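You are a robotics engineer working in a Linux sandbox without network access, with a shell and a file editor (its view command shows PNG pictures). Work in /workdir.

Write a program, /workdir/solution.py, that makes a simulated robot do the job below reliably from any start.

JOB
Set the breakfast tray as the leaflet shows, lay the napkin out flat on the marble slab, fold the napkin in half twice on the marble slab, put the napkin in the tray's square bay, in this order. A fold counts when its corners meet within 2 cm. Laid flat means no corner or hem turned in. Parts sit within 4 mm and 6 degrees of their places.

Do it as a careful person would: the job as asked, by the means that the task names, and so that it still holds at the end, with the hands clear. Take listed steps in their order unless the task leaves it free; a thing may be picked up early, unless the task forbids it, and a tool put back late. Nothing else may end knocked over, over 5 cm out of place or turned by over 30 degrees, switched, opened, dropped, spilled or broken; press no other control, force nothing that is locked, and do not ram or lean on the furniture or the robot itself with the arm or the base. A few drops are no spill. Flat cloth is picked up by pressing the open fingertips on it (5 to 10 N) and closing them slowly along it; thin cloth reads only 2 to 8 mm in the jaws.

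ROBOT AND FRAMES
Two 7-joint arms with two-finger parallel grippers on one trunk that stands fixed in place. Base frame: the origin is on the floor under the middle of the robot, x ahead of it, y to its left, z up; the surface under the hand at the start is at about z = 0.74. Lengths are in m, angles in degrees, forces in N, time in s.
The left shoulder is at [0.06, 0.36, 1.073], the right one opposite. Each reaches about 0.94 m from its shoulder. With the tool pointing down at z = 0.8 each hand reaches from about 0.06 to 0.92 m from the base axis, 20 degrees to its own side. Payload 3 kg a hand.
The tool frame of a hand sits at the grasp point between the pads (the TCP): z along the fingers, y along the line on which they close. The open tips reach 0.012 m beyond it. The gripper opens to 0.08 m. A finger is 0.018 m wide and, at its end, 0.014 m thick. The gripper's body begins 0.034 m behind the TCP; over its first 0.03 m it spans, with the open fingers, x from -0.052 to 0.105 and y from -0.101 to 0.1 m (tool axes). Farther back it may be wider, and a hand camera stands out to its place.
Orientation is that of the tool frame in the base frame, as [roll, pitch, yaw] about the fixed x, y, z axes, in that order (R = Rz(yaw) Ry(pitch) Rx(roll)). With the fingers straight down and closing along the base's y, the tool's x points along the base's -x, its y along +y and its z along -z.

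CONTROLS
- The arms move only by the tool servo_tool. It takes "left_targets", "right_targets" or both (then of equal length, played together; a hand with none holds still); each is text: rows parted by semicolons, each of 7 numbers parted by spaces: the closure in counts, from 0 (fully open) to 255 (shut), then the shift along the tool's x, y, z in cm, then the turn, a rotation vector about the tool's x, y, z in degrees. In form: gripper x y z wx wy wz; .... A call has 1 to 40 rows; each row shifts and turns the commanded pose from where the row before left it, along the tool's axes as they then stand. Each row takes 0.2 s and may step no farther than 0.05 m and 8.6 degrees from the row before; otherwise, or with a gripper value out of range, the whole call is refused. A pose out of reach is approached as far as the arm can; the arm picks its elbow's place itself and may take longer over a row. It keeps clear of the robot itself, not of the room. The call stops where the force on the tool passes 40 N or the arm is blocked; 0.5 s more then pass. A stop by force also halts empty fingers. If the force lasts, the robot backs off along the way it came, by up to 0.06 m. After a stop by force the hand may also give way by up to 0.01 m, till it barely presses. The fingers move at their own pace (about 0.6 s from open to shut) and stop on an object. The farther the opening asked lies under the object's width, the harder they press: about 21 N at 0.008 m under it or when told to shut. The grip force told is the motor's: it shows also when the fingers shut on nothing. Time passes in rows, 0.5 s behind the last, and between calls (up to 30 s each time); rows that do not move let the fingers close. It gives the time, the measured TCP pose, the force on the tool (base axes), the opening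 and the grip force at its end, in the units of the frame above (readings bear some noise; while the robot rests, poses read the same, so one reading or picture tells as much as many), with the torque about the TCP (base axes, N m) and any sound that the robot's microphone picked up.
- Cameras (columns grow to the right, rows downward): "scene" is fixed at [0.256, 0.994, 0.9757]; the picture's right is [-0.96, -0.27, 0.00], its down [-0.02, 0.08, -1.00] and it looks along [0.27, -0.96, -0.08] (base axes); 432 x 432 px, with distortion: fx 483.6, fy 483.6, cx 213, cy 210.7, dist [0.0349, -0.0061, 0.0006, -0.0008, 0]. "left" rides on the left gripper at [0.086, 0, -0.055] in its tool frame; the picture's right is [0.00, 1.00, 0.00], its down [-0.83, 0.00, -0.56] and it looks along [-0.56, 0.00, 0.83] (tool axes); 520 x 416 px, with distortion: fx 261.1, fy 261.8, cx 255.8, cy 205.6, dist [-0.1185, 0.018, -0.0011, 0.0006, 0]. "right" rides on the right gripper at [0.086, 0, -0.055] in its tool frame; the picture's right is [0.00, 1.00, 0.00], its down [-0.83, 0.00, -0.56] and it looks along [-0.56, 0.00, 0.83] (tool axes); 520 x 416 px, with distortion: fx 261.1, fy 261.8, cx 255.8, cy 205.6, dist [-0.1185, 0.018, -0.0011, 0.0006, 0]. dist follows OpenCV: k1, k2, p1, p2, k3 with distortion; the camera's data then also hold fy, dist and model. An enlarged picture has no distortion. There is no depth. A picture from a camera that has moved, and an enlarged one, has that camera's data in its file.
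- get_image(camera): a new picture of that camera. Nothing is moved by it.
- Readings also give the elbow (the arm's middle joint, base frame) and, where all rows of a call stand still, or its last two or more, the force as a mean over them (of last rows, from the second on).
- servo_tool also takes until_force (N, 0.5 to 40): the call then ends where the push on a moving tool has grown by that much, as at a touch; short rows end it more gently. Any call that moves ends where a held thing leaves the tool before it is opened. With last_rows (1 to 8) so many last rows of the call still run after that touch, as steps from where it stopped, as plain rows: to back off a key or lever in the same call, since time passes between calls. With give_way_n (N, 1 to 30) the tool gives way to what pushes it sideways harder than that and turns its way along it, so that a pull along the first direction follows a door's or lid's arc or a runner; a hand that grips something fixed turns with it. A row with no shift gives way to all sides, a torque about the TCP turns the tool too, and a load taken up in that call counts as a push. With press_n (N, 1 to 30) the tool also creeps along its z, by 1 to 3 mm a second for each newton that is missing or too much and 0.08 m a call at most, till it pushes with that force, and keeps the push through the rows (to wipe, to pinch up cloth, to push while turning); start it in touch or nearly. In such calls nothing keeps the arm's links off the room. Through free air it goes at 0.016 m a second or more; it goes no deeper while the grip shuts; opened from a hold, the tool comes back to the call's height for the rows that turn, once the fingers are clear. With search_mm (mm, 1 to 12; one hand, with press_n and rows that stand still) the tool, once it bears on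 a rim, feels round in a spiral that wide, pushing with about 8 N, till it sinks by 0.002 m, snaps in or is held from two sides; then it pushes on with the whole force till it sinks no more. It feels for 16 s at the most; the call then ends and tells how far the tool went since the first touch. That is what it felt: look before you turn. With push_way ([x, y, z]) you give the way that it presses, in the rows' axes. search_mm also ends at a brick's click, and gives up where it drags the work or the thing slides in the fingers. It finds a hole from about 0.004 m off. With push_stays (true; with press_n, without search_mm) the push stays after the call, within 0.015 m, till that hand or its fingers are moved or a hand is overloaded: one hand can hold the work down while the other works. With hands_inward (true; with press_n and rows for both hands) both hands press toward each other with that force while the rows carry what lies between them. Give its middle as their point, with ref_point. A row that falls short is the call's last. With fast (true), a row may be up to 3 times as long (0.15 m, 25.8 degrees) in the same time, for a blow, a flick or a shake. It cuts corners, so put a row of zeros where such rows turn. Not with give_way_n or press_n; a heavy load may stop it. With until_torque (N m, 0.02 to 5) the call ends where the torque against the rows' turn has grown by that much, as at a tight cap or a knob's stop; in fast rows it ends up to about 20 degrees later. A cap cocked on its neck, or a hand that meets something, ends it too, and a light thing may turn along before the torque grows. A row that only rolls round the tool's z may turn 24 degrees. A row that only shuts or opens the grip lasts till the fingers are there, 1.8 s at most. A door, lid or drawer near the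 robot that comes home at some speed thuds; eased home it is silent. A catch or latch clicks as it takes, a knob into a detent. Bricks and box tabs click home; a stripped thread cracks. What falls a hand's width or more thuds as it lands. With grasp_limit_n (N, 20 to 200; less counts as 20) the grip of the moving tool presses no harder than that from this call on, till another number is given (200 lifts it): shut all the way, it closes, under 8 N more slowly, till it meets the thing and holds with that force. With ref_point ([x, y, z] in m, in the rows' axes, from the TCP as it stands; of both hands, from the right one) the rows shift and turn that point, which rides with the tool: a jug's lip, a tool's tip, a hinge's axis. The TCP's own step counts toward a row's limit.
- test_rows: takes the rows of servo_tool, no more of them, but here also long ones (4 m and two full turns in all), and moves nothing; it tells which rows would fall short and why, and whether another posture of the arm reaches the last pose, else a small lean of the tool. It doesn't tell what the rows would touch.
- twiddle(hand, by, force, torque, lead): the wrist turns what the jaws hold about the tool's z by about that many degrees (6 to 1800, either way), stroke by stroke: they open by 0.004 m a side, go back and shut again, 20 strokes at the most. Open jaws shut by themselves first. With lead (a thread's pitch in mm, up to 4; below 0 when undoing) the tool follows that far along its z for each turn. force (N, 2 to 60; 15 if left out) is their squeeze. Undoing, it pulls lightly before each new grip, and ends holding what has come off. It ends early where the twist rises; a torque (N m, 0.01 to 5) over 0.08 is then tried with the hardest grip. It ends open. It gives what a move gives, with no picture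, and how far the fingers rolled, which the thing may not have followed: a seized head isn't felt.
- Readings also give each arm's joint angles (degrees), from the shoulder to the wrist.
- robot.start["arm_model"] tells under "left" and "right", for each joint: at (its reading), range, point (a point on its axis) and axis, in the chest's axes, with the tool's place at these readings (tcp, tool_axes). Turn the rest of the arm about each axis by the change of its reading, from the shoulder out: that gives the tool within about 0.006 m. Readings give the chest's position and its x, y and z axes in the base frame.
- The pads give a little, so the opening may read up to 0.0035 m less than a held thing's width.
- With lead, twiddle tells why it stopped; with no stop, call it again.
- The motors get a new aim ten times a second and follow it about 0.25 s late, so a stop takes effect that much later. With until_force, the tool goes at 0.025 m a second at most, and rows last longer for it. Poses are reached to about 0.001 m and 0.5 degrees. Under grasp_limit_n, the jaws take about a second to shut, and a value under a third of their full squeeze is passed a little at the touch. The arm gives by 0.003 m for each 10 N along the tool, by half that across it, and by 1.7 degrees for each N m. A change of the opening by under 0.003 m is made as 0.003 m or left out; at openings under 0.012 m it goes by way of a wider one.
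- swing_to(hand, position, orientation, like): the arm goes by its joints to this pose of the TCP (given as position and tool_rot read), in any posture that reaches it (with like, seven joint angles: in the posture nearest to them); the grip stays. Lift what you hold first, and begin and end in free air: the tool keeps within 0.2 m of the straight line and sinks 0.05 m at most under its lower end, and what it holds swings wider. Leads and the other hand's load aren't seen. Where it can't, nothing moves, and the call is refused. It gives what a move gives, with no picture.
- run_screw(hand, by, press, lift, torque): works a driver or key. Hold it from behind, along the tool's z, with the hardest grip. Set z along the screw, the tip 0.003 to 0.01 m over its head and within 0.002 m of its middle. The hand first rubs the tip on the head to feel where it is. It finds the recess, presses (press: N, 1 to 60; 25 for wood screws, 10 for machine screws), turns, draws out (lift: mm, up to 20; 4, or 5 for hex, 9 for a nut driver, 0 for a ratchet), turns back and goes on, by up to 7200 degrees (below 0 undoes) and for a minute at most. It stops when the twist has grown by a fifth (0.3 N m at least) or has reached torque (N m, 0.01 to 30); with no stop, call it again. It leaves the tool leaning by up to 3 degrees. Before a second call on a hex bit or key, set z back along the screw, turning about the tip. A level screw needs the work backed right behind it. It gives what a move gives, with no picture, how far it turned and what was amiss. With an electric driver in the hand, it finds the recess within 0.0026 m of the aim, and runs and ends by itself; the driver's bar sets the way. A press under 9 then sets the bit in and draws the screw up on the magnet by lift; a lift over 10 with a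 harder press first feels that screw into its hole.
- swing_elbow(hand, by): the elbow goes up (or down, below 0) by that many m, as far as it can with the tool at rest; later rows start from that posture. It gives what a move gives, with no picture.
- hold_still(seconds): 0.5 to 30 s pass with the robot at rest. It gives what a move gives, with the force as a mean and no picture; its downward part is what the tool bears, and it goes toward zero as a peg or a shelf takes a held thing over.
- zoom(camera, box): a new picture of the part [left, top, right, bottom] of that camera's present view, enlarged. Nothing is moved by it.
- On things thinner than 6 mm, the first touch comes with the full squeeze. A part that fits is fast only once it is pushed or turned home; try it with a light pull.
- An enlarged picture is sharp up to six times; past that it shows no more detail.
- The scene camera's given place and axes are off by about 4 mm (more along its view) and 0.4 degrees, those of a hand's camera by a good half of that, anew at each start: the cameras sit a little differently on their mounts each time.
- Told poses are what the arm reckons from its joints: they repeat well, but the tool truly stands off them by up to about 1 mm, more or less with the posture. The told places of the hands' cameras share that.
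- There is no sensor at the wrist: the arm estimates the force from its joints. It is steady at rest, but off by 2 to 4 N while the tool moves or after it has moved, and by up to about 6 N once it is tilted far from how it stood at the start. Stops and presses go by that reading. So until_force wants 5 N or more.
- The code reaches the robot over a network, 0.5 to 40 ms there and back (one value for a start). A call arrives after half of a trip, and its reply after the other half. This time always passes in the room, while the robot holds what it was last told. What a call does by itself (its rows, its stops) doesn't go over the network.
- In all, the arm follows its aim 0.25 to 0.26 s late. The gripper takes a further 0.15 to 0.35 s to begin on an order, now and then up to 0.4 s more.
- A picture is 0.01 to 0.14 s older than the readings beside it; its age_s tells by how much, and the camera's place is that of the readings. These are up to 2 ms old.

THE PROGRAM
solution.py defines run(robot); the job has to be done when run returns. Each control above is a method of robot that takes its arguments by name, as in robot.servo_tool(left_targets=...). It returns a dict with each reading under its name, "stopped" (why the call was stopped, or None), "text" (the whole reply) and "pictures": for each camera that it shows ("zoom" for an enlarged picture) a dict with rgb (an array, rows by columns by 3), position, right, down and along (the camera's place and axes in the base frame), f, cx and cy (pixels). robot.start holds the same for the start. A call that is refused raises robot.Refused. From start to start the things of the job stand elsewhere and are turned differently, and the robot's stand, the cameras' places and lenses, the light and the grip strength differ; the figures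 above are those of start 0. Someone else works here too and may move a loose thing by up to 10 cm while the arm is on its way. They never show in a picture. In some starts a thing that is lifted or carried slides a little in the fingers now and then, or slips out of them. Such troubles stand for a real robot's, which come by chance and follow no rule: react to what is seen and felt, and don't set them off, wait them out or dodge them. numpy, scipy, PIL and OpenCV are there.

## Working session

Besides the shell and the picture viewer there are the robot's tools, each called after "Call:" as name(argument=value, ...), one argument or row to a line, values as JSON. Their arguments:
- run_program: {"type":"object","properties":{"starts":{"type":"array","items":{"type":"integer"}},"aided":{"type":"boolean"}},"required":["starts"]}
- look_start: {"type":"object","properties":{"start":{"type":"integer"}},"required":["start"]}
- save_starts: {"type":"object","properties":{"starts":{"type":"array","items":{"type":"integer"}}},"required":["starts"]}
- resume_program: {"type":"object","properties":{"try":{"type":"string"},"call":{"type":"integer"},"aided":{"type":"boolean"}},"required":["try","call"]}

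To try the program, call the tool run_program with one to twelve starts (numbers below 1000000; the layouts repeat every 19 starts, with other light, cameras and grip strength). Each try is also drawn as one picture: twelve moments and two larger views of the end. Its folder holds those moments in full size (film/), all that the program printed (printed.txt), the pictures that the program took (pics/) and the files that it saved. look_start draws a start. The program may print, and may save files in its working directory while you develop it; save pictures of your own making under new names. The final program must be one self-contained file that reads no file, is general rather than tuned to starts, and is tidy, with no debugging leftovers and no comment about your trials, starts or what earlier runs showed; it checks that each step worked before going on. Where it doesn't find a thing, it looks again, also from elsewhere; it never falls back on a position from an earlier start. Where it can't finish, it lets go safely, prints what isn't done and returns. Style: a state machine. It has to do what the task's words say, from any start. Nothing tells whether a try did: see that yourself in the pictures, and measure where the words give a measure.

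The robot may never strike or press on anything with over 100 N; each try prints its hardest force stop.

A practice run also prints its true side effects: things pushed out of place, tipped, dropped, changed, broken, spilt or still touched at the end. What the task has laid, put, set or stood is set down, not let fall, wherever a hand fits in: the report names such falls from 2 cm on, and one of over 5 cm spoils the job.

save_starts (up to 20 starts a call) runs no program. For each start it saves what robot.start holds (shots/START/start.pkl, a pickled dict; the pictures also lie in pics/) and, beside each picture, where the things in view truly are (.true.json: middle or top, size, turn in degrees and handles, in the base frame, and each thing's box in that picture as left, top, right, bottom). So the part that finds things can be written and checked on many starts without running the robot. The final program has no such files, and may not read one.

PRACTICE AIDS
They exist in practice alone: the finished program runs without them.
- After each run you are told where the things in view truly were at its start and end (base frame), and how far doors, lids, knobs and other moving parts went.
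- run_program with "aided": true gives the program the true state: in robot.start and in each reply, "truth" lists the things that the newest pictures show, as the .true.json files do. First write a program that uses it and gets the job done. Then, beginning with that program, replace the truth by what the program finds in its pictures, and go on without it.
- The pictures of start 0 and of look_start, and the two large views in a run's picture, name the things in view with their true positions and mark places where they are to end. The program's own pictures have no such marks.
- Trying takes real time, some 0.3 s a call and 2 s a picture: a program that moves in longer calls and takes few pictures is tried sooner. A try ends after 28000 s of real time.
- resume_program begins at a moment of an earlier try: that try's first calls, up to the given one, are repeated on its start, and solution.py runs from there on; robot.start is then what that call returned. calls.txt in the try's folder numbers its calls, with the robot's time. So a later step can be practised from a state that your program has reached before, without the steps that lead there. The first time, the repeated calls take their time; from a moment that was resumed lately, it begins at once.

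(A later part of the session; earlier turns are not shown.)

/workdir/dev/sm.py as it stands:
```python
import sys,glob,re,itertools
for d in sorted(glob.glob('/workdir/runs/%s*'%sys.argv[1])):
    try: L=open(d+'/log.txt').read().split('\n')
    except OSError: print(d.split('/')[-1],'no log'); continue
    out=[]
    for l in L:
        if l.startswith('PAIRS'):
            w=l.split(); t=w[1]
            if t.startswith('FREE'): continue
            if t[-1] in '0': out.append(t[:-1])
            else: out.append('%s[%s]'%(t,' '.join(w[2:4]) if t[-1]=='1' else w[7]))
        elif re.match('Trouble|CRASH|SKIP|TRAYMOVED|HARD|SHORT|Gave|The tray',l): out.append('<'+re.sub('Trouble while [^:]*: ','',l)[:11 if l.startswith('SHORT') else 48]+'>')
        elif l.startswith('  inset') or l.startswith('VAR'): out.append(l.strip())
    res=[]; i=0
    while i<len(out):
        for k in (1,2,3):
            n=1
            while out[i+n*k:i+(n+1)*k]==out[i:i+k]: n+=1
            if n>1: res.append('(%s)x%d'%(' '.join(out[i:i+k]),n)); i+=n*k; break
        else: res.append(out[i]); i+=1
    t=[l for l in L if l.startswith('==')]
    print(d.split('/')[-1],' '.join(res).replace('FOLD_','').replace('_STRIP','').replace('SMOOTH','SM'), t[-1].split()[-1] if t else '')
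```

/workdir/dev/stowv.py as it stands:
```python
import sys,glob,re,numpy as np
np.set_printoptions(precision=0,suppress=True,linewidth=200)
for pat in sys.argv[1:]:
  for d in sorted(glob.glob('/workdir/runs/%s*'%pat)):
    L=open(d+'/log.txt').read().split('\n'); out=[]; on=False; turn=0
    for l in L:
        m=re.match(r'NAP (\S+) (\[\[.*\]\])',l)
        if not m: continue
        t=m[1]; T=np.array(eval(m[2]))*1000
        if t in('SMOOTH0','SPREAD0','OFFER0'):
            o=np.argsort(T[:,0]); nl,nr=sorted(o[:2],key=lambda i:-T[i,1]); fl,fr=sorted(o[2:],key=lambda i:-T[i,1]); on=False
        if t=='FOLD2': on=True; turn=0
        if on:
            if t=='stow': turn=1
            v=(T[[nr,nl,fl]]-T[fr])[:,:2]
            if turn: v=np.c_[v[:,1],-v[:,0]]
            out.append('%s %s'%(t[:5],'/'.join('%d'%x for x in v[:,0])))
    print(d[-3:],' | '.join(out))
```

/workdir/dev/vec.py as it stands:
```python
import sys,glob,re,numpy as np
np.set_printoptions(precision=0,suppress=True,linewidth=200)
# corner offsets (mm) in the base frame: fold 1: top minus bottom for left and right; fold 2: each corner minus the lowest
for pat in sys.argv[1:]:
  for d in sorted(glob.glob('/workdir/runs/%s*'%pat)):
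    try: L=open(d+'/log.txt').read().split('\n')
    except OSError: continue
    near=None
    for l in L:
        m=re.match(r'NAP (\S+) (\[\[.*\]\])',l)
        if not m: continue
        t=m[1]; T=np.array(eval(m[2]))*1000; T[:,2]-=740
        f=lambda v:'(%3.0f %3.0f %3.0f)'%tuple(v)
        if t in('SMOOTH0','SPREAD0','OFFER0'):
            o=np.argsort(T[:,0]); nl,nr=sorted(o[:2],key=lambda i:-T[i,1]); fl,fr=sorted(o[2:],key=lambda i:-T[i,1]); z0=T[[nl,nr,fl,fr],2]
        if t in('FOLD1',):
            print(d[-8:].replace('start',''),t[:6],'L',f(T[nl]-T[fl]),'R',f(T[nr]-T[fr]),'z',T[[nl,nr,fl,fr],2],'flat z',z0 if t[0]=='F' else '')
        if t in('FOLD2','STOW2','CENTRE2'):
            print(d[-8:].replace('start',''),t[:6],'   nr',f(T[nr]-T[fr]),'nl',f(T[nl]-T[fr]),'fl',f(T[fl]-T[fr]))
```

Call:
run_program(
  starts=[190,191,192,193,194,199,200,202,203,205,207,208],
  aided=true,
)

```text
start 190: the program ran to its end; ended at 558 s after 322 calls; force stops 1, the hardest at 59 N; side effects: none; picture: runs/054_start190/film.png
truly, at the start (base frame, m): blue coffee beaker middle [0.46, 0.215, 0.773], turned 96.0 degrees; small honey pot middle [0.704, 0.304, 0.766], turned 170.0 degrees; yellow egg cup middle [0.799, 0.211, 0.763], turned -121.0 degrees; boiled egg middle [0.585, 0.213, 0.767], turned -59.0 degrees; salt shaker middle [0.571, 0.343, 0.769], turned -16.0 degrees; pepper shaker middle [0.379, 0.354, 0.769], turned -150.0 degrees; green butter pot middle [0.323, 0.207, 0.754], turned -157.0 degrees; napkin middle [0.409, -0.063, 0.755], its own corners [[0.443, -0.031, 0.741], [0.498, -0.092, 0.759], [0.437, -0.183, 0.741], [0.303, 0.031, 0.743]], 33% lying open; marble slab top [0.495, -0.06, 0.74], turned 90.0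 degrees; tray's square bay top [0.421, -0.406, 0.747], turned -90.0 degrees; wooden egg rest middle [0.46, 0.32, 0.749], turned -90.0 degrees; breakfast leaflet middle [0.738, -0.061, 0.873], turned -94.0 degrees; red feeder roof middle [0.525, 0.5, 0.78], turned 0.0 degrees; fat ball middle [0.355, 0.45, 0.781], turned -90.0 degrees; breakfast tray middle [0.488, -0.406, 0.756], turned -90.0 degrees; fat ball middle [0.355, 0.53, 0.781], turned -90.0 degrees
truly, at the end (base frame, m): blue coffee beaker middle [0.459, 0.276, 0.773], turned 101.0 degrees; small honey pot middle [0.704, 0.304, 0.766], turned 170.0 degrees; yellow egg cup middle [0.799, 0.211, 0.763], turned -121.0 degrees; boiled egg middle [0.568, 0.269, 0.761], turned 13.0 degrees; salt shaker middle [0.571, 0.343, 0.769], turned -16.0 degrees; pepper shaker middle [0.379, 0.354, 0.769], turned -150.0 degrees; green butter pot middle [0.323, 0.271, 0.754], turned -157.0 degrees; napkin middle [0.421, -0.396, 0.75], its own corners [[0.343, -0.321, 0.759], [0.351, -0.317, 0.752], [0.352, -0.315, 0.754], [0.341, -0.325, 0.758]], 25% lying open; marble slab top [0.495, -0.06, 0.74], turned 90.0 degrees; tray's square bay top [0.421, -0.406, 0.747], turned -90.0 degrees; fat ball middle [0.355, 0.53, 0.781], turned -90.0 degrees; fat ball middle [0.355, 0.61, 0.781], turned -90.0 degrees; fat ball middle [0.355, 0.45, 0.781], turned -90.0 degrees; red feeder roof middle [0.525, 0.5, 0.78], turned 0.0 degrees; short roof peg middle [0.395, 0.697, 0.767], turned -90.0 degrees; short roof peg middle [0.35, 0.697, 0.767], turned -90.0 degrees

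start 191: the program ran to its end; ended at 534 s after 317 calls; force stops 0; side effects: none; picture: runs/054_start191/film.png
truly, at the start (base frame, m): blue coffee beaker middle [0.672, 0.2, 0.773], turned -5.0 degrees; small honey pot middle [0.672, 0.307, 0.766], turned 75.0 degrees; yellow egg cup middle [0.588, 0.185, 0.763], turned -89.0 degrees; boiled egg middle [0.45, 0.362, 0.767], turned 161.0 degrees; salt shaker middle [0.512, 0.217, 0.769], turned 134.0 degrees; pepper shaker middle [0.744, 0.307, 0.769], turned 138.0 degrees; green butter pot middle [0.451, 0.226, 0.754], turned -135.0 degrees; napkin middle [0.537, -0.094, 0.753], its own corners [[0.565, -0.07, 0.74], [0.629, -0.139, 0.75], [0.541, -0.24, 0.741], [0.404, -0.033, 0.742]], 35% lying open; marble slab top [0.595, -0.06, 0.74], turned 90.0 degrees; tray's square bay top [0.521, -0.406, 0.747], turned -90.0 degrees; wooden egg rest middle [0.56, 0.32, 0.749], turned -90.0 degrees; breakfast tray middle [0.588, -0.406, 0.756], turned -90.0 degrees; fat ball middle [0.455, 0.45, 0.781], turned -90.0 degrees; breakfast leaflet middle [0.821, -0.058, 0.873], turned -88.0 degrees; red feeder roof middle [0.625, 0.5, 0.78], turned 0.0 degrees; fat ball middle [0.455, 0.53, 0.781], turned -90.0 degrees
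truly, at the end (base frame, m): blue coffee beaker middle [0.67, 0.29, 0.765], turned -1.0 degrees; small honey pot middle [0.672, 0.346, 0.766], turned 79.0 degrees; yellow egg cup middle [0.589, 0.277, 0.763], turned -91.0 degrees; boiled egg middle [0.45, 0.362, 0.767], turned 161.0 degrees; salt shaker middle [0.513, 0.285, 0.755], turned -169.0 degrees; pepper shaker middle [0.744, 0.307, 0.769], turned 138.0 degrees; green butter pot middle [0.451, 0.271, 0.754], turned -134.0 degrees; napkin middle [0.515, -0.395, 0.75], its own corners [[0.44, -0.316, 0.752], [0.434, -0.32, 0.751], [0.436, -0.323, 0.749], [0.443, -0.319, 0.756]], 25% lying open; marble slab top [0.595, -0.06, 0.74], turned 90.0 degrees; tray's square bay top [0.521, -0.406, 0.747], turned -90.0 degrees; fat ball middle [0.455, 0.53, 0.781], turned -90.0 degrees; fat ball middle [0.455, 0.61, 0.781], turned -90.0 degrees; fat ball middle [0.455, 0.45, 0.781], turned -90.0 degrees; short roof peg middle [0.45, 0.697, 0.767], turned -90.0 degrees; short roof peg middle [0.495, 0.697, 0.767], turned -90.0 degrees; breakfast tray middle [0.588, -0.406, 0.756], turned -90.0 degrees

start 192: the program ran to its end; ended at 913 s after 490 calls; force stops 2, the hardest at 50 N; side effects: none; picture: runs/054_start192/film.png
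truly, at the start (base frame, m): blue coffee beaker middle [0.672, 0.186, 0.773], turned 3.0 degrees; small honey pot middle [0.627, 0.346, 0.766], turned 31.0 degrees; yellow egg cup middle [0.807, 0.224, 0.763], turned 154.0 degrees; boiled egg middle [0.515, 0.178, 0.767], turned 150.0 degrees; salt shaker middle [0.61, 0.202, 0.769], turned -177.0 degrees; pepper shaker middle [0.435, 0.189, 0.769], turned -88.0 degrees; green butter pot middle [0.377, 0.278, 0.754], turned 22.0 degrees; napkin middle [0.513, -0.109, 0.757], its own corners [[0.552, -0.064, 0.741], [0.596, -0.12, 0.759], [0.563, -0.176, 0.749], [0.392, -0.033, 0.741]], 31% lying open; marble slab top [0.545, -0.06, 0.74], turned 90.0 degrees; tray's square bay top [0.471, -0.406, 0.747], turned -90.0 degrees; breakfast tray middle [0.538, -0.406, 0.756], turned -90.0 degrees; wooden egg rest middle [0.51, 0.32, 0.749], turned -90.0 degrees; fat ball middle [0.405, 0.45, 0.781], turned -90.0 degrees; breakfast leaflet middle [0.826, -0.055, 0.873], turned -89.0 degrees; red feeder roof middle [0.575, 0.5, 0.78], turned 0.0 degrees; fat ball middle [0.405, 0.53, 0.781], turned -90.0 degrees
truly, at the end (base frame, m): blue coffee beaker middle [0.672, 0.284, 0.773], turned 4.0 degrees; small honey pot middle [0.627, 0.346, 0.766], turned 31.0 degrees; yellow egg cup middle [0.807, 0.224, 0.763], turned 154.0 degrees; boiled egg middle [0.503, 0.28, 0.76], turned -173.0 degrees; salt shaker middle [0.614, 0.291, 0.755], turned -177.0 degrees; napkin middle [0.467, -0.386, 0.75], its own corners [[0.391, -0.309, 0.749], [0.392, -0.314, 0.752], [0.39, -0.311, 0.748], [0.385, -0.31, 0.749]], 25% lying open; marble slab top [0.545, -0.06, 0.74], turned 90.0 degrees; tray's square bay top [0.471,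 -0.406, 0.747], turned -90.0 degrees; breakfast tray middle [0.538, -0.406, 0.756], turned -90.0 degrees; level float middle [0.49, -0.605, 0.785], turned -90.0 degrees; slotted plant pot middle [0.405, -0.61, 0.771], turned -90.0 degrees; cork stopper middle [0.565, -0.603, 0.765], turned -90.0 degrees; clear sight tube middle [0.635, -0.605, 0.774], turned -90.0 degrees; slotted plant pot middle [0.405, -0.693, 0.771], turned -90.0 degrees; fat ball middle [0.405, 0.53, 0.781], turned -90.0 degrees; fat ball middle [0.405, 0.61, 0.781], turned -90.0 degrees

start 193: the program ran to its end; ended at 445 s after 258 calls; force stops 0; side effects: none; picture: runs/054_start193/film.png
truly, at the start (base frame, m): blue coffee beaker middle [0.788, 0.339, 0.773], turned 45.0 degrees; small honey pot middle [0.689, 0.232, 0.766], turned 94.0 degrees; yellow egg cup middle [0.587, 0.296, 0.763], turned -83.0 degrees; boiled egg middle [0.428, 0.276, 0.767], turned 45.0 degrees; salt shaker middle [0.414, 0.415, 0.769], turned 1.0 degrees; pepper shaker middle [0.497, 0.419, 0.769], turned -18.0 degrees; green butter pot middle [0.529, 0.227, 0.754], turned 25.0 degrees; napkin middle [0.565, 0.051, 0.757], its own corners [[0.599, 0.079, 0.74], [0.652, 0.034, 0.771], [0.554, -0.026, 0.741], [0.473, 0.147, 0.742]], 33% lying open; marble slab top [0.595, -0.01, 0.74], turned 90.0 degrees; tray's square bay top [0.521, -0.356, 0.747], turned -90.0 degrees; wooden egg rest middle [0.56, 0.37, 0.749], turned -90.0 degrees; fat ball middle [0.455, 0.5, 0.781], turned -90.0 degrees; breakfast tray middle [0.588, -0.356, 0.756], turned -90.0 degrees; red feeder roof middle [0.625, 0.55, 0.78], turned 0.0 degrees; fat ball middle [0.455, 0.58, 0.781], turned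 -90.0 degrees; breakfast leaflet middle [0.854, -0.005, 0.873], turned -91.0 degrees
truly, at the end (base frame, m): blue coffee beaker middle [0.788, 0.339, 0.773], turned 45.0 degrees; small honey pot middle [0.689, 0.327, 0.766], turned 92.0 degrees; yellow egg cup middle [0.588, 0.298, 0.763], turned -89.0 degrees; boiled egg middle [0.427, 0.351, 0.761], turned -21.0 degrees; salt shaker middle [0.414, 0.415, 0.769], turned 1.0 degrees; pepper shaker middle [0.497, 0.419, 0.769], turned -18.0 degrees; green butter pot middle [0.529, 0.32, 0.754], turned 24.0 degrees; napkin middle [0.514, -0.352, 0.75], its own corners [[0.44, -0.278, 0.75], [0.433, -0.27, 0.75], [0.435, -0.273, 0.748], [0.441, -0.283, 0.753]], 26% lying open; marble slab top [0.595, -0.01, 0.74], turned 90.0 degrees; tray's square bay top [0.521, -0.356, 0.747], turned -90.0 degrees; fat ball middle [0.455, 0.58, 0.781], turned -90.0 degrees; fat ball middle [0.455, 0.5, 0.781], turned -90.0 degrees; fat ball middle [0.455, 0.66, 0.781], turned -90.0 degrees; red feeder roof middle [0.625, 0.55, 0.78], turned 0.0 degrees; breakfast tray middle [0.588, -0.356, 0.756], turned -90.0 degrees; wooden egg rest middle [0.56, 0.37, 0.749], turned -90.0 degrees

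start 194: the program ran to its end; ended at 473 s after 273 calls; force stops 0; side effects: none; picture: runs/054_start194/film.png
truly, at the start (base frame, m): blue coffee beaker middle [0.742, 0.414, 0.773], turned -73.0 degrees; small honey pot middle [0.644, 0.435, 0.766], turned 94.0 degrees; yellow egg cup middle [0.421, 0.345, 0.763], turned 30.0 degrees; boiled egg middle [0.739, 0.501, 0.767], turned 53.0 degrees; salt shaker middle [0.387, 0.495, 0.769], turned -3.0 degrees; pepper shaker middle [0.602, 0.37, 0.769], turned 33.0 degrees; green butter pot middle [0.365, 0.44, 0.754], turned 70.0 degrees; napkin middle [0.522, 0.062, 0.757], its own corners [[0.542, 0.096, 0.741], [0.621, 0.05, 0.767], [0.554, -0.043, 0.741], [0.385, 0.116, 0.741]], 37% lying open; marble slab top [0.545, 0.09, 0.74], turned 90.0 degrees; tray's square bay top [0.471, -0.256, 0.747], turned -90.0 degrees; breakfast leaflet middle [0.787, 0.093, 0.873], turned -92.0 degrees; wooden egg rest middle [0.51, 0.47, 0.749], turned -90.0 degrees; breakfast tray middle [0.538, -0.256, 0.756], turned -90.0 degrees; fat ball middle [0.405, 0.6, 0.781], turned -90.0 degrees; red feeder roof middle [0.575, 0.65, 0.78], turned 0.0 degrees; fat ball middle [0.405, 0.68, 0.781], turned -90.0 degrees
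truly, at the end (base frame, m): blue coffee beaker middle [0.742, 0.414, 0.773], turned -73.0 degrees; yellow egg cup middle [0.422, 0.424, 0.763], turned 34.0 degrees; boiled egg middle [0.739, 0.501, 0.767], turned 53.0 degrees; salt shaker middle [0.387, 0.495, 0.769], turned -3.0 degrees; green butter pot middle [0.365, 0.44, 0.754], turned 70.0 degrees; napkin middle [0.463, -0.249, 0.75], its own corners [[0.387, -0.166, 0.748], [0.382, -0.175, 0.748], [0.382, -0.173, 0.748], [0.389, -0.18, 0.756]], 25% lying open; marble slab top [0.545, 0.09, 0.74], turned 90.0 degrees; tray's square bay top [0.471, -0.256, 0.747], turned -90.0 degrees; fat ball middle [0.405, 0.6, 0.781], turned -90.0 degrees; fat ball middle [0.405, 0.68, 0.781], turned -90.0 degrees; red feeder roof middle [0.575, 0.65, 0.78], turned 0.0 degrees; wooden egg rest middle [0.51, 0.47, 0.749], turned -90.0 degrees; fat ball middle [0.405, 0.76, 0.781], turned -90.0 degrees; breakfast tray middle [0.538, -0.256, 0.756], turned -90.0 degrees; level float middle [0.49, -0.455, 0.785], turned -90.0 degrees; cork stopper middle [0.565, -0.453, 0.765], turned -90.0 degrees

start 199: the program ran to its end; ended at 478 s after 277 calls; force stops 0; side effects: none; picture: runs/054_start199/film.png
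truly, at the start (base frame, m): blue coffee beaker middle [0.734, 0.238, 0.773], turned 49.0 degrees; small honey pot middle [0.581, 0.313, 0.766], turned -177.0 degrees; yellow egg cup middle [0.604, 0.179, 0.763], turned 91.0 degrees; boiled egg middle [0.411, 0.304, 0.767], turned 22.0 degrees; salt shaker middle [0.406, 0.202, 0.769], turned -167.0 degrees; green butter pot middle [0.339, 0.187, 0.754], turned -107.0 degrees; napkin middle [0.444, -0.107, 0.754], its own corners [[0.47, -0.066, 0.741], [0.533, -0.131, 0.742], [0.438, -0.238, 0.741], [0.295, -0.041, 0.741]], 40% lying open; marble slab top [0.495, -0.06, 0.74], turned 90.0 degrees; tray's square bay top [0.421, -0.406, 0.747], turned -90.0 degrees; wooden egg rest middle [0.46, 0.32, 0.749], turned -90.0 degrees; breakfast leaflet middle [0.764, -0.063, 0.873], turned -86.0 degrees; breakfast tray middle [0.488, -0.406, 0.756], turned -90.0 degrees
truly, at the end (base frame, m): blue coffee beaker middle [0.736, 0.277, 0.773], turned 51.0 degrees; green butter pot middle [0.339, 0.269, 0.754], turned -112.0 degrees; napkin middle [0.42, -0.395, 0.75], its own corners [[0.345, -0.315, 0.749], [0.348, -0.315, 0.749], [0.341, -0.314, 0.748], [0.342, -0.324, 0.75]], 25% lying open; marble slab top [0.495, -0.06, 0.74], turned 90.0 degrees; tray's square bay top [0.421, -0.406, 0.747], turned -90.0 degrees; fat ball middle [0.355, 0.53, 0.781], turned -90.0 degrees; fat ball middle [0.355, 0.61, 0.781], turned -90.0 degrees; red feeder roof middle [0.525, 0.5, 0.78], turned 0.0 degrees; breakfast tray middle [0.488, -0.406, 0.756], turned -90.0 degrees; feeder floor middle [0.535, 0.775, 0.776], turned -90.0 degrees; joinery board middle [0.48, 0.775, 0.759], turned -90.0 degrees; level float middle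 [0.44, -0.605, 0.785], turned -90.0 degrees; cork stopper middle [0.515, -0.603, 0.765], turned -90.0 degrees; clear sight tube middle [0.585, -0.605, 0.774], turned -90.0 degrees; slotted plant pot middle [0.355, -0.61, 0.771], turned -90.0 degrees; bird feeder leaflet middle [0.783, 0.675, 0.873], turned -90.0 degrees

start 200: the program ran to its end; ended at 504 s after 295 calls; force stops 0; side effects: none; picture: runs/054_start200/film.png
truly, at the start (base frame, m): blue coffee beaker middle [0.683, 0.288, 0.773], turned -123.0 degrees; small honey pot middle [0.837, 0.403, 0.766], turned -150.0 degrees; yellow egg cup middle [0.565, 0.287, 0.763], turned -112.0 degrees; boiled egg middle [0.578, 0.421, 0.772], turned -108.0 degrees; salt shaker middle [0.663, 0.413, 0.769], turned 47.0 degrees; pepper shaker middle [0.763, 0.352, 0.769], turned 172.0 degrees; green butter pot middle [0.411, 0.303, 0.754], turned -161.0 degrees; napkin middle [0.606, 0.014, 0.755], its own corners [[0.626, 0.041, 0.741], [0.688, -0.016, 0.741], [0.604, -0.111, 0.741], [0.472, 0.086, 0.741]], 37% lying open; marble slab top [0.595, 0.04, 0.74], turned 90.0 degrees; tray's square bay top [0.521, -0.306, 0.747], turned -90.0 degrees; breakfast tray middle [0.588, -0.306, 0.756], turned -90.0 degrees; wooden egg rest middle [0.578, 0.421, 0.749], turned -108.0 degrees; fat ball middle [0.455, 0.55, 0.781], turned -90.0 degrees; level float middle [0.54, -0.505, 0.785], turned -90.0 degrees; slotted plant pot middle [0.455, -0.51, 0.771], turned -90.0 degrees; cork stopper middle [0.615, -0.503, 0.765], turned -90.0 degrees
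truly, at the end (base frame, m): blue coffee beaker middle [0.685, 0.378, 0.773], turned -151.0 degrees; small honey pot middle [0.837, 0.403, 0.766], turned -150.0 degrees; yellow egg cup middle [0.565, 0.375, 0.763], turned -112.0 degrees; boiled egg middle [0.578, 0.421, 0.772], turned -108.0 degrees; salt shaker middle [0.663, 0.413, 0.769], turned 47.0 degrees; pepper shaker middle [0.763, 0.352, 0.769], turned 172.0 degrees; green butter pot middle [0.411, 0.371, 0.754], turned -159.0 degrees; napkin middle [0.517, -0.292, 0.749], its own corners [[0.443, -0.213, 0.75], [0.437, -0.216, 0.749], [0.436, -0.216, 0.748], [0.447, -0.217, 0.755]], 26% lying open; marble slab top [0.595, 0.04, 0.74], turned 90.0 degrees; tray's square bay top [0.521, -0.306, 0.747], turned -90.0 degrees; fat ball middle [0.455, 0.55, 0.781], turned -90.0 degrees; fat ball middle [0.455, 0.63, 0.781], turned -90.0 degrees; breakfast tray middle [0.588, -0.306, 0.756], turned -90.0 degrees; red feeder roof middle [0.625, 0.6, 0.78], turned 0.0 degrees; wooden egg rest middle [0.578, 0.421, 0.749], turned -108.0 degrees; level float middle [0.54, -0.505, 0.785], turned -90.0 degrees

start 202: the program ran to its end; ended at 719 s after 397 calls; force stops 1, the hardest at 40 N; side effects: none; picture: runs/054_start202/film.png
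truly, at the start (base frame, m): blue coffee beaker middle [0.719, 0.211, 0.773], turned -146.0 degrees; small honey pot middle [0.83, 0.221, 0.766], turned 34.0 degrees; yellow egg cup middle [0.75, 0.333, 0.763], turned -42.0 degrees; boiled egg middle [0.627, 0.196, 0.767], turned -132.0 degrees; salt shaker middle [0.554, 0.193, 0.769], turned -176.0 degrees; pepper shaker middle [0.527, 0.251, 0.769], turned -90.0 degrees; green butter pot middle [0.442, 0.302, 0.754], turned 92.0 degrees; napkin middle [0.588, -0.06, 0.755], its own corners [[0.611, -0.02, 0.741], [0.678, -0.07, 0.741], [0.615, -0.14, 0.741], [0.462, 0.007, 0.741]], 36% lying open; marble slab top [0.645, -0.06, 0.74], turned 90.0 degrees; tray's square bay top [0.571, -0.406, 0.747], turned -90.0 degrees; breakfast tray middle [0.638, -0.406, 0.756], turned -90.0 degrees; wooden egg rest middle [0.61, 0.32, 0.749], turned -90.0 degrees; fat ball middle [0.505, 0.45, 0.781], turned -90.0 degrees; red feeder roof middle [0.675, 0.5, 0.78], turned 0.0 degrees; breakfast leaflet middle [0.917, -0.061, 0.873], turned -94.0 degrees; fat ball middle [0.505, 0.53, 0.781], turned -90.0 degrees
truly, at the end (base frame, m): blue coffee beaker middle [0.719, 0.292, 0.765], turned -179.0 degrees; small honey pot middle [0.83, 0.221, 0.766], turned 34.0 degrees; yellow egg cup middle [0.752, 0.344, 0.763], turned -51.0 degrees; boiled egg middle [0.626, 0.272, 0.76], turned -179.0 degrees; salt shaker middle [0.551, 0.267, 0.769], turned -168.0 degrees; pepper shaker middle [0.518, 0.269, 0.769], turned -63.0 degrees; napkin middle [0.572, -0.398, 0.75], its own corners [[0.479, -0.329, 0.748], [0.49, -0.318, 0.755], [0.511, -0.315, 0.752], [0.512, -0.316, 0.753]], 27% lying open; marble slab top [0.645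, -0.06, 0.74], turned 90.0 degrees; tray's square bay top [0.571, -0.406, 0.747], turned -90.0 degrees; breakfast tray middle [0.638, -0.406, 0.756], turned -90.0 degrees; red feeder roof middle [0.675, 0.5, 0.78], turned 0.0 degrees; level float middle [0.59, -0.605, 0.785], turned -90.0 degrees; cork stopper middle [0.665, -0.603, 0.765], turned -90.0 degrees; clear sight tube middle [0.735, -0.605, 0.774], turned -90.0 degrees; slotted plant pot middle [0.505, -0.61, 0.771], turned -90.0 degrees; wooden egg rest middle [0.607, 0.33, 0.749], turned -86.0 degrees

start 203: the program ran to its end; ended at 936 s after 467 calls; force stops 0; side effects: none; picture: runs/054_start203/film.png
truly, at the start (base frame, m): blue coffee beaker middle [0.455, 0.23, 0.773], turned 37.0 degrees; small honey pot middle [0.634, 0.225, 0.766], turned 140.0 degrees; yellow egg cup middle [0.715, 0.355, 0.763], turned -48.0 degrees; boiled egg middle [0.717, 0.281, 0.767], turned -85.0 degrees; salt shaker middle [0.364, 0.322, 0.769], turned -137.0 degrees; pepper shaker middle [0.538, 0.195, 0.769], turned -79.0 degrees; green butter pot middle [0.547, 0.247, 0.754], turned -87.0 degrees; napkin middle [0.476, -0.088, 0.756], its own corners [[0.509, -0.056, 0.741], [0.575, -0.097, 0.741], [0.463, -0.225, 0.741], [0.383, 0.0, 0.741]], 35% lying open; marble slab top [0.545, -0.06, 0.74], turned 90.0 degrees; tray's square bay top [0.471, -0.406, 0.747], turned -90.0 degrees; wooden egg rest middle [0.51, 0.32, 0.749], turned -90.0 degrees; breakfast tray middle [0.538, -0.406, 0.756], turned -90.0 degrees; red feeder roof middle [0.575, 0.5, 0.78], turned 0.0 degrees; fat ball middle [0.405, 0.45, 0.781], turned -90.0 degrees; breakfast leaflet middle [0.811,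 -0.051, 0.873], turned -90.0 degrees; fat ball middle [0.405, 0.53, 0.781], turned -90.0 degrees
truly, at the end (base frame, m): blue coffee beaker middle [0.447, 0.282, 0.773], turned 28.0 degrees; small honey pot middle [0.633, 0.28, 0.766], turned 141.0 degrees; boiled egg middle [0.717, 0.281, 0.767], turned -85.0 degrees; salt shaker middle [0.364, 0.322, 0.769], turned -137.0 degrees; napkin middle [0.515, -0.041, 0.741], its own corners [[0.672, 0.124, 0.748], [0.388, 0.079, 0.751], [0.359, -0.207, 0.746], [0.668, -0.188, 0.741]], 97% lying open; marble slab top [0.545, -0.06, 0.74], turned 90.0 degrees; tray's square bay top [0.471, -0.406, 0.747], turned -90.0 degrees; wooden egg rest middle [0.51, 0.32, 0.749], turned -90.0 degrees; slotted plant pot middle [0.405, -0.61, 0.771], turned -90.0 degrees; level float middle [0.49, -0.605, 0.785], turned -90.0 degrees; slotted plant pot middle [0.405, -0.693, 0.771], turned -90.0 degrees; cork stopper middle [0.565, -0.603, 0.765], turned -90.0 degrees; fat ball middle [0.405, 0.45, 0.781], turned -90.0 degrees; clear sight tube middle [0.635, -0.605, 0.774], turned -90.0 degrees; slotted plant pot middle [0.405, -0.776, 0.771], turned -90.0 degrees; breakfast tray middle [0.538, -0.406, 0.756], turned -90.0 degrees

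start 205: the program ran to its end; ended at 502 s after 296 calls; force stops 0; side effects: none; picture: runs/054_start205/film.png
truly, at the start (base frame, m): blue coffee beaker middle [0.661, 0.289, 0.773], turned -142.0 degrees; small honey pot middle [0.759, 0.391, 0.766], turned 10.0 degrees; yellow egg cup middle [0.574, 0.337, 0.763], turned -82.0 degrees; boiled egg middle [0.626, 0.428, 0.767], turned 114.0 degrees; salt shaker middle [0.39, 0.299, 0.769], turned 5.0 degrees; pepper shaker middle [0.396, 0.397, 0.769], turned -24.0 degrees; green butter pot middle [0.471, 0.315, 0.754], turned -175.0 degrees; napkin middle [0.533, 0.043, 0.756], its own corners [[0.548, 0.079, 0.741], [0.623, 0.043, 0.746], [0.57, -0.077, 0.741], [0.401, 0.103, 0.742]], 35% lying open; marble slab top [0.545, 0.04, 0.74], turned 90.0 degrees; tray's square bay top [0.471, -0.306, 0.747], turned -90.0 degrees; breakfast leaflet middle [0.821, 0.035, 0.873], turned -88.0 degrees; breakfast tray middle [0.538, -0.306, 0.756], turned -90.0 degrees; wooden egg rest middle [0.51, 0.42, 0.749], turned -90.0 degrees; fat ball middle [0.405, 0.55, 0.781], turned -90.0 degrees; red feeder roof middle [0.575, 0.6, 0.78], turned 0.0 degrees; clear sight tube middle [0.635, -0.505, 0.774], turned -90.0 degrees
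truly, at the end (base frame, m): blue coffee beaker middle [0.661, 0.378, 0.773], turned -145.0 degrees; small honey pot middle [0.759, 0.391, 0.766], turned 10.0 degrees; yellow egg cup middle [0.572, 0.379, 0.763], turned -89.0 degrees; boiled egg middle [0.626, 0.428, 0.767], turned 114.0 degrees; salt shaker middle [0.391, 0.366, 0.769], turned 7.0 degrees; pepper shaker middle [0.396, 0.397, 0.769], turned -24.0 degrees; green butter pot middle [0.471, 0.37, 0.754], turned -176.0 degrees; napkin middle [0.469, -0.297, 0.75], its own corners [[0.397, -0.221, 0.752], [0.391, -0.224, 0.748], [0.391, -0.222, 0.749], [0.389, -0.223, 0.753]], 25% lying open; marble slab top [0.545, 0.04, 0.74], turned 90.0 degrees; tray's square bay top [0.471, -0.306, 0.747], turned -90.0 degrees; fat ball middle [0.405, 0.55, 0.781], turned -90.0 degrees; fat ball middle [0.405, 0.63, 0.781], turned -90.0 degrees; red feeder roof middle [0.575, 0.6, 0.78], turned 0.0 degrees; breakfast tray middle [0.538, -0.306, 0.756], turned -90.0 degrees; wooden egg rest middle [0.51, 0.42, 0.749], turned -90.0 degrees; level float middle [0.49, -0.505, 0.785], turned -90.0 degrees

start 207: the program ran to its end; ended at 654 s after 370 calls; force stops 1, the hardest at 40 N; side effects: none; picture: runs/054_start207/film.png
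truly, at the start (base frame, m): blue coffee beaker middle [0.843, 0.279, 0.773], turned 122.0 degrees; small honey pot middle [0.499, 0.259, 0.766], turned -169.0 degrees; yellow egg cup middle [0.472, 0.397, 0.763], turned 13.0 degrees; boiled egg middle [0.417, 0.307, 0.767], turned -101.0 degrees; salt shaker middle [0.711, 0.322, 0.769], turned 44.0 degrees; pepper shaker middle [0.677, 0.232, 0.769], turned -154.0 degrees; green butter pot middle [0.438, 0.235, 0.754], turned -13.0 degrees; napkin middle [0.575, 0.016, 0.756], its own corners [[0.622, 0.049, 0.741], [0.648, -0.031, 0.758], [0.57, -0.116, 0.741], [0.498, 0.133, 0.741]], 34% lying open; marble slab top [0.595, -0.01, 0.74], turned 90.0 degrees; tray's square bay top [0.521, -0.356, 0.747], turned -90.0 degrees; wooden egg rest middle [0.56, 0.37, 0.749], turned -90.0 degrees; fat ball middle [0.455, 0.5, 0.781], turned -90.0 degrees; breakfast leaflet middle [0.858, 0.004, 0.873], turned -82.0 degrees; breakfast tray middle [0.588, -0.356, 0.756], turned -90.0 degrees; fat ball middle [0.455, 0.58, 0.781], turned -90.0 degrees; red feeder roof middle [0.625, 0.55, 0.78], turned 0.0 degrees
truly, at the end (base frame, m): blue coffee beaker middle [0.843, 0.279, 0.773], turned 122.0 degrees; small honey pot middle [0.498, 0.327, 0.766], turned -170.0 degrees; yellow egg cup middle [0.472, 0.397, 0.763], turned 13.0 degrees; boiled egg middle [0.388, 0.347, 0.761], turned -163.0 degrees; salt shaker middle [0.711, 0.322, 0.769], turned 44.0 degrees; pepper shaker middle [0.627, 0.293, 0.755], turned 179.0 degrees; green butter pot middle [0.438, 0.321, 0.754], turned -13.0 degrees; napkin middle [0.524, -0.344, 0.75], its own corners [[0.441, -0.271, 0.755], [0.452, -0.266, 0.752], [0.454, -0.265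, 0.752], [0.44, -0.273, 0.754]], 26% lying open; marble slab top [0.595, -0.01, 0.74], turned 90.0 degrees; tray's square bay top [0.521, -0.356, 0.747], turned -90.0 degrees; fat ball middle [0.455, 0.58, 0.781], turned -90.0 degrees; fat ball middle [0.455, 0.5, 0.781], turned -90.0 degrees; fat ball middle [0.455, 0.66, 0.781], turned -90.0 degrees; red feeder roof middle [0.625, 0.55, 0.78], turned 0.0 degrees; breakfast tray middle [0.588, -0.356, 0.756], turned -90.0 degrees; wooden egg rest middle [0.56, 0.37, 0.749], turned -90.0 degrees

start 208: the program ran to its end; ended at 534 s after 300 calls; force stops 1, the hardest at 51 N; side effects: none; picture: runs/054_start208/film.png
truly, at the start (base frame, m): blue coffee beaker middle [0.81, 0.336, 0.773], turned -60.0 degrees; small honey pot middle [0.698, 0.419, 0.766], turned 13.0 degrees; yellow egg cup middle [0.609, 0.336, 0.763], turned -156.0 degrees; boiled egg middle [0.48, 0.309, 0.767], turned -82.0 degrees; salt shaker middle [0.486, 0.374, 0.769], turned -62.0 degrees; pepper shaker middle [0.541, 0.292, 0.769], turned -85.0 degrees; green butter pot middle [0.466, 0.456, 0.754], turned -93.0 degrees; napkin middle [0.575, 0.027, 0.756], its own corners [[0.606, 0.074, 0.741], [0.681, 0.019, 0.746], [0.603, -0.067, 0.741], [0.444, 0.108, 0.742]], 35% lying open; marble slab top [0.595, 0.04, 0.74], turned 90.0 degrees; tray's square bay top [0.521, -0.306, 0.747], turned -90.0 degrees; wooden egg rest middle [0.56, 0.42, 0.749], turned -90.0 degrees; breakfast tray middle [0.588, -0.306, 0.756], turned -90.0 degrees; fat ball middle [0.455, 0.55, 0.781], turned -90.0 degrees; red feeder roof middle [0.625, 0.6, 0.78], turned 0.0 degrees; breakfast leaflet middle [0.83, 0.056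, 0.873], turned -94.0 degrees; level float middle [0.54, -0.505, 0.785], turned -90.0 degrees
truly, at the end (base frame, m): blue coffee beaker middle [0.81, 0.336, 0.773], turned -60.0 degrees; small honey pot middle [0.698, 0.419, 0.766], turned 13.0 degrees; yellow egg cup middle [0.609, 0.379, 0.763], turned -159.0 degrees; boiled egg middle [0.482, 0.383, 0.764], turned -71.0 degrees; salt shaker middle [0.485, 0.422, 0.769], turned -62.0 degrees; pepper shaker middle [0.535, 0.383, 0.755], turned 31.0 degrees; green butter pot middle [0.466, 0.456, 0.754], turned -93.0 degrees; napkin middle [0.525, -0.295, 0.751], its own corners [[0.45, -0.224, 0.758], [0.447, -0.221, 0.749], [0.451, -0.219, 0.756], [0.449, -0.216, 0.757]], 26% lying open; marble slab top [0.595, 0.04, 0.74], turned 90.0 degrees; tray's square bay top [0.521, -0.306, 0.747], turned -90.0 degrees; fat ball middle [0.455, 0.55, 0.781], turned -90.0 degrees; fat ball middle [0.455, 0.63, 0.781], turned -90.0 degrees; red feeder roof middle [0.625, 0.6, 0.78], turned 0.0 degrees; breakfast tray middle [0.588, -0.306, 0.756], turned -90.0 degrees; wooden egg rest middle [0.56, 0.421, 0.749], turned -91.0 degrees; level float middle [0.54, -0.505, 0.785], turned -90.0 degrees
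```

```bash
cd /workdir && python3 dev/sm.py 054 | sed 's/stow\[[0-9/]*\]//g; s/OFFER[12]\[[0-9/ ]*\]//g' | cut -c1-500; python3 dev/vec.py 054 | cut -c1-250; python3 dev/stowv.py 054 | cut -c1-200; grep -H "HARD\|  bay\|NOROOM" runs/054*/log.txt | cut -c6-200
```

```text
054_start190 (SPREAD)x2 SM OFFER FOLD1[4/4 11/11]   FOLD2[17/15]      STOW2[15/15] <The tray is set, and the napkin lies folded in i> 557.9
054_start191 SPREAD SM MIDDLE OFFER FOLD1[8/8 9/5] ()x2  FOLD2[11/9]  ()x2   STOW2[11/8] <The tray is set, and the napkin lies folded in i> 533.8
054_start192 <SHORT left > <HARD 109.2 {'until_force': 15} stopped in row 4 > (<SHORT left > <the left hand was stopped on its way (fell short>)x2 (SPREAD)x4 OFFER MIDDLE SM OFFER HANG_OUT SM OFFER FOLD1[5/4 6/6]   FOLD2[7/7] ()x3  ()x2  STOW2[9/8] <Gave up: time> 876.8
054_start193 SPREAD SM OFFER FOLD1[3/3 7/7]   FOLD2[13/13]    ()x2 STOW2[16/15] <The tray is set, and the napkin lies folded in i> 445.4
054_start194 SPREAD SM OFFER FOLD1[2/2 14/5]  MIDDLE1[2/2 14/4]  FOLD2[13/13]      STOW2[17/15] <The tray is set, and the napkin lies folded in i> 472.9
054_start199 <SHORT right> SPREAD SM OFFER FOLD1[4/4 7/7]   FOLD2[9/9]  ()x2   STOW2[11/11] <The tray is set, and the napkin lies folded in i> 477.5
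054_start200 <SHORT left > SPREAD SM OFFER FOLD1[3/3 9/6] ()x2 FOLD2[15/14]      STOW2[13/11] <The tray is set, and the napkin lies folded in i> 504.2
054_start202 <HARD 154.6 {} stopped in row 3 (left hand): the > SPREAD SM OFFER HANG_OUT MIDDLE SPREAD SM OFFER FOLD1[19/19 24/24]   FOLD2[28/28]   ()x2  STOW2[36/35] <The tray is set, and the napkin lies folded in i> 719.0
054_start203 (SPREAD)x3 OFFER HANG_OUT (SM SPREAD)x4 SM <Gave up: time> 890.8
054_start205 (<SHORT left >)x2 SPREAD <SHORT right> SPREAD SM OFFER FOLD1[5/4 13/13]  FOLD2[12/12]   ()x2  STOW2[8/8] <The tray is set, and the napkin lies folded in i> 501.9
054_start207 <HARD 105.4 {} stopped in row 16 (left hand): the> SPREAD (OFFER)x2 HANG_OUT MIDDLE SPREAD SM OFFER FOLD1[5/5 16/11]   FOLD2[16/16]  ()x2   STOW2[16/16] <The tray is set, and the napkin lies folded in i> 654.2
054_start208 (SPREAD SM)x2 OFFER FOLD1[5/2 28/26]  FOLD2[13/10]      STOW2[10/4] <The tray is set, and the napkin lies folded in i> 533.8
190 FOLD1 L (  6  -9   3) R (  4   0   2) z [ 9. 11.  6.  9.] flat z [ -5. -10.   7.  15.]
190 FOLD2    nr (  3   0   1) nl ( -9   9   8) fl ( -5   5  10)
190 STOW2    nr (  1   2   2) nl (-10  -8   6) fl ( -8  -4   7)
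191 FOLD1 L (  5   1   8) R (  0  -8   2) z [10.  9.  2.  7.] flat z [-2. -7.  7.  7.]
191 FOLD2    nr (  5   1   2) nl (  9  -4   3) fl (  4  -8   7)
191 STOW2    nr ( -2   3   2) nl (  4   7   3) fl (  7   4   7)
192 FOLD1 L ( -1   4   2) R (  5  -3   1) z [14.  2. 12.  1.] flat z [-4.  2. 11.  1.]
192 FOLD2    nr (  2   5   0) nl (  3  -2   1) fl ( -1  -1   3)
192 STOW2    nr ( -5   1   1) nl (  1   2   1) fl (  2  -3   4)
193 FOLD1 L (  3   1   1) R ( -1  -7   1) z [11.  7. 10.  6.] flat z [-4. -7. 15. 16.]
193 FOLD2    nr (  5   1   2) nl (  1  -4   4) fl ( -6  -5   5)
193 STOW2    nr ( -2   3   2) nl (  5  -5   2) fl (  6 -10   5)
194 FOLD1 L (  0   5  13) R ( -1  -2   0) z [14. 11.  1. 11.] flat z [-14.  -4.   6.  24.]
194 FOLD2    nr ( -2   1   0) nl (  9  -5   0) fl (  0  -5   7)
194 STOW2    nr (  0  -2   0) nl (  5   7   0) fl (  7  -8   8)
199 FOLD1 L ( -3   3  -1) R ( -6   3   3) z [8. 4. 9. 1.] flat z [ -3. -12.  12.   2.]
199 FOLD2    nr ( -1  -6   1) nl ( -1  -4   2) fl ( -7   1   2)
199 STOW2    nr (  7  -1   1) nl (  4  -1   1) fl (  1 -10   2)
200 FOLD1 L (  6   2   6) R ( -2  -2   1) z [8. 5. 2. 4.] flat z [-5. -6.  5. 14.]
200 FOLD2    nr ( -1  -2   1) nl (  2  -8   2) fl ( -2 -14   6)
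200 STOW2    nr (  1   0   1) nl (  7   3   2) fl ( 11  -1   7)
202 FOLD1 L (-24  -4   0) R (-18  -5  -2) z [ 9.  9.  9. 11.] flat z [-16. -13.   8.  14.]
202 FOLD2    nr (  4 -21   0) nl (  2 -22   0) fl ( -2   6   0)
202 STOW2    nr ( 21   3  -3) nl ( 22   2  -2) fl (-11 -11  -7)
205 FOLD1 L ( 11  -7   2) R (  2  -4   3) z [11. 11.  9.  8.] flat z [-5. -6. 10. 12.]
205 FOLD2    nr (  3   0   0) nl (  2   1   4) fl (  6 -10   3)
205 STOW2    nr (  0   2   1) nl ( -2   1   5) fl (  6   3   4)
207 FOLD1 L (  5 -10  11) R ( -2  -5   1) z [12.  7.  1.  6.] flat z [-1. -5.  2.  8.]
207 FOLD2    nr (  4  -4   1) nl ( -3  10   3) fl ( -1   7   7)
207 STOW2    nr (  2   1   0) nl (-12  -7   2) fl (-11  -5   3)
208 FOLD1 L (  1  -2   5) R (-26  -5   8) z [12. 14.  7.  6.] flat z [-18. -14.  10.   7.]
208 FOLD2    nr (  4  -4   8) nl ( 10  -1   8) fl (  7  -3  10)
208 STOW2    nr (  4   2   7) nl (  2   5   8) fl (  3  -3   9)
190 FOLD2 3/-9/-5 | OFFER 3/-9/-5 | under 3/-9/-5 | shut 3/-9/-4 | stow 3/-8/-4 | stow 2/-8/-3 | stow 3/-4/2 | stow 2/-8/-3 | STOW2 2/-8/-4
191 FOLD2 5/9/4 | OFFER 5/9/4 | under 4/8/4 | shut 5/9/4 | stow 5/8/3 | stow 5/9/4 | stow 6/10/7 | stow 3/7/4 | STOW2 3/7/4
192 FOLD2 2/3/-1 | OFFER 1/3/-2 | OFFER 2/3/-1 | OFFER 2/3/-1 | under 2/3/-1 | shut 2/3/-1 | stow 3/2/-2 | stow 2/4/-1 | stow 2/3/-1 | stow 1/2/-3 | STOW2 1/2/-3
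193 FOLD2 5/1/-6 | OFFER 5/1/-7 | under 5/1/-6 | shut 5/-2/-10 | stow 5/-3/-10 | stow 5/-2/-9 | stow 5/-2/-8 | stow 2/-5/-11 | STOW2 3/-5/-10
194 FOLD2 -2/9/0 | OFFER -2/9/0 | under -1/10/0 | shut -2/9/0 | stow -1/7/-2 | stow -1/10/-3 | stow -1/8/-3 | stow -1/7/-7 | STOW2 -2/7/-8
199 FOLD2 -1/-1/-7 | OFFER -1/-1/-7 | under -1/-1/-7 | shut -1/-1/-8 | stow -3/-2/-7 | stow -1/0/-7 | stow -1/-1/-8 | stow 0/-1/-9 | STOW2 -1/-1/-10
200 FOLD2 -1/2/-2 | OFFER -1/2/-3 | under -1/2/-3 | shut -1/2/-3 | stow -1/1/-4 | stow -1/3/-1 | stow 1/4/2 | stow 0/3/0 | STOW2 0/3/-1
202 FOLD2 4/2/-2 | OFFER 3/0/-2 | under 2/0/-2 | shut 2/0/-5 | stow 1/-2/-8 | stow 3/1/-10 | stow 3/1/-10 | stow 3/2/-11 | STOW2 3/2/-11
203 
205 FOLD2 3/2/6 | OFFER 3/2/5 | under 3/3/5 | shut 3/2/5 | stow 3/2/5 | stow 3/3/6 | stow 3/4/7 | stow 2/1/5 | STOW2 2/1/3
207 FOLD2 4/-3/-1 | OFFER 4/-4/-2 | under 4/-4/-2 | shut 4/-5/-2 | stow 3/-3/-1 | stow 3/-4/-2 | stow 4/-3/1 | stow 1/-6/-3 | STOW2 1/-7/-5
208 FOLD2 4/10/7 | OFFER 4/10/7 | under 4/10/7 | shut 4/10/4 | stow 3/9/2 | stow 4/9/2 | stow 5/9/2 | stow 2/5/-3 | STOW2 2/5/-3
054_start190/log.txt:  bay [0.0033 0.0057] [0.0875 0.0896 0.0904]
054_start191/log.txt:  bay [-0.0015  0.0082] [0.0906 0.0921 0.0923]
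054_start192/log.txt:HARD 109.2 {'until_force': 15} stopped in row 4 (left hand): the force on the tool passed its limit at 40 N (the readings are from after the stop); the commanded pose is now 
054_start193/log.txt:  NOROOM
054_start193/log.txt:  bay [-0.0023  0.0056] [0.0856 0.0876 0.0906]
054_start194/log.txt:  NOROOM
054_start194/log.txt:  bay [-0.003  0.007] [0.0878 0.0894 0.0908]
054_start199/log.txt:  bay [0.0021 0.0089] [0.0892 0.0922 0.0938]
054_start200/log.txt:  bay [0.0014 0.0106] [0.0911 0.0937 0.0939]
054_start202/log.txt:HARD 154.6 {} stopped in row 3 (left hand): the force on the tool passed its limit at 40 N (the readings are from after the stop); the commanded pose is now the mea
054_start202/log.txt:  NOROOM
054_start202/log.txt:  bay [-0.0019  0.0063] [0.0892 0.0908 0.0923]
054_start205/log.txt:  bay [0.0004 0.0058] [0.0874 0.0903 0.0919]
054_start207/log.txt:HARD 105.4 {} stopped in row 16 (left hand): the force on the tool passed its limit at 40 N (the readings are from after the stop); the commanded pose is now the me
054_start207/log.txt:  bay [0.0049 0.0104] [0.0916 0.0932 0.0947]
054_start208/log.txt:  NOROOM
054_start208/log.txt:  bay [0.0068 0.0092] [0.0901 0.0912 0.0922]
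```

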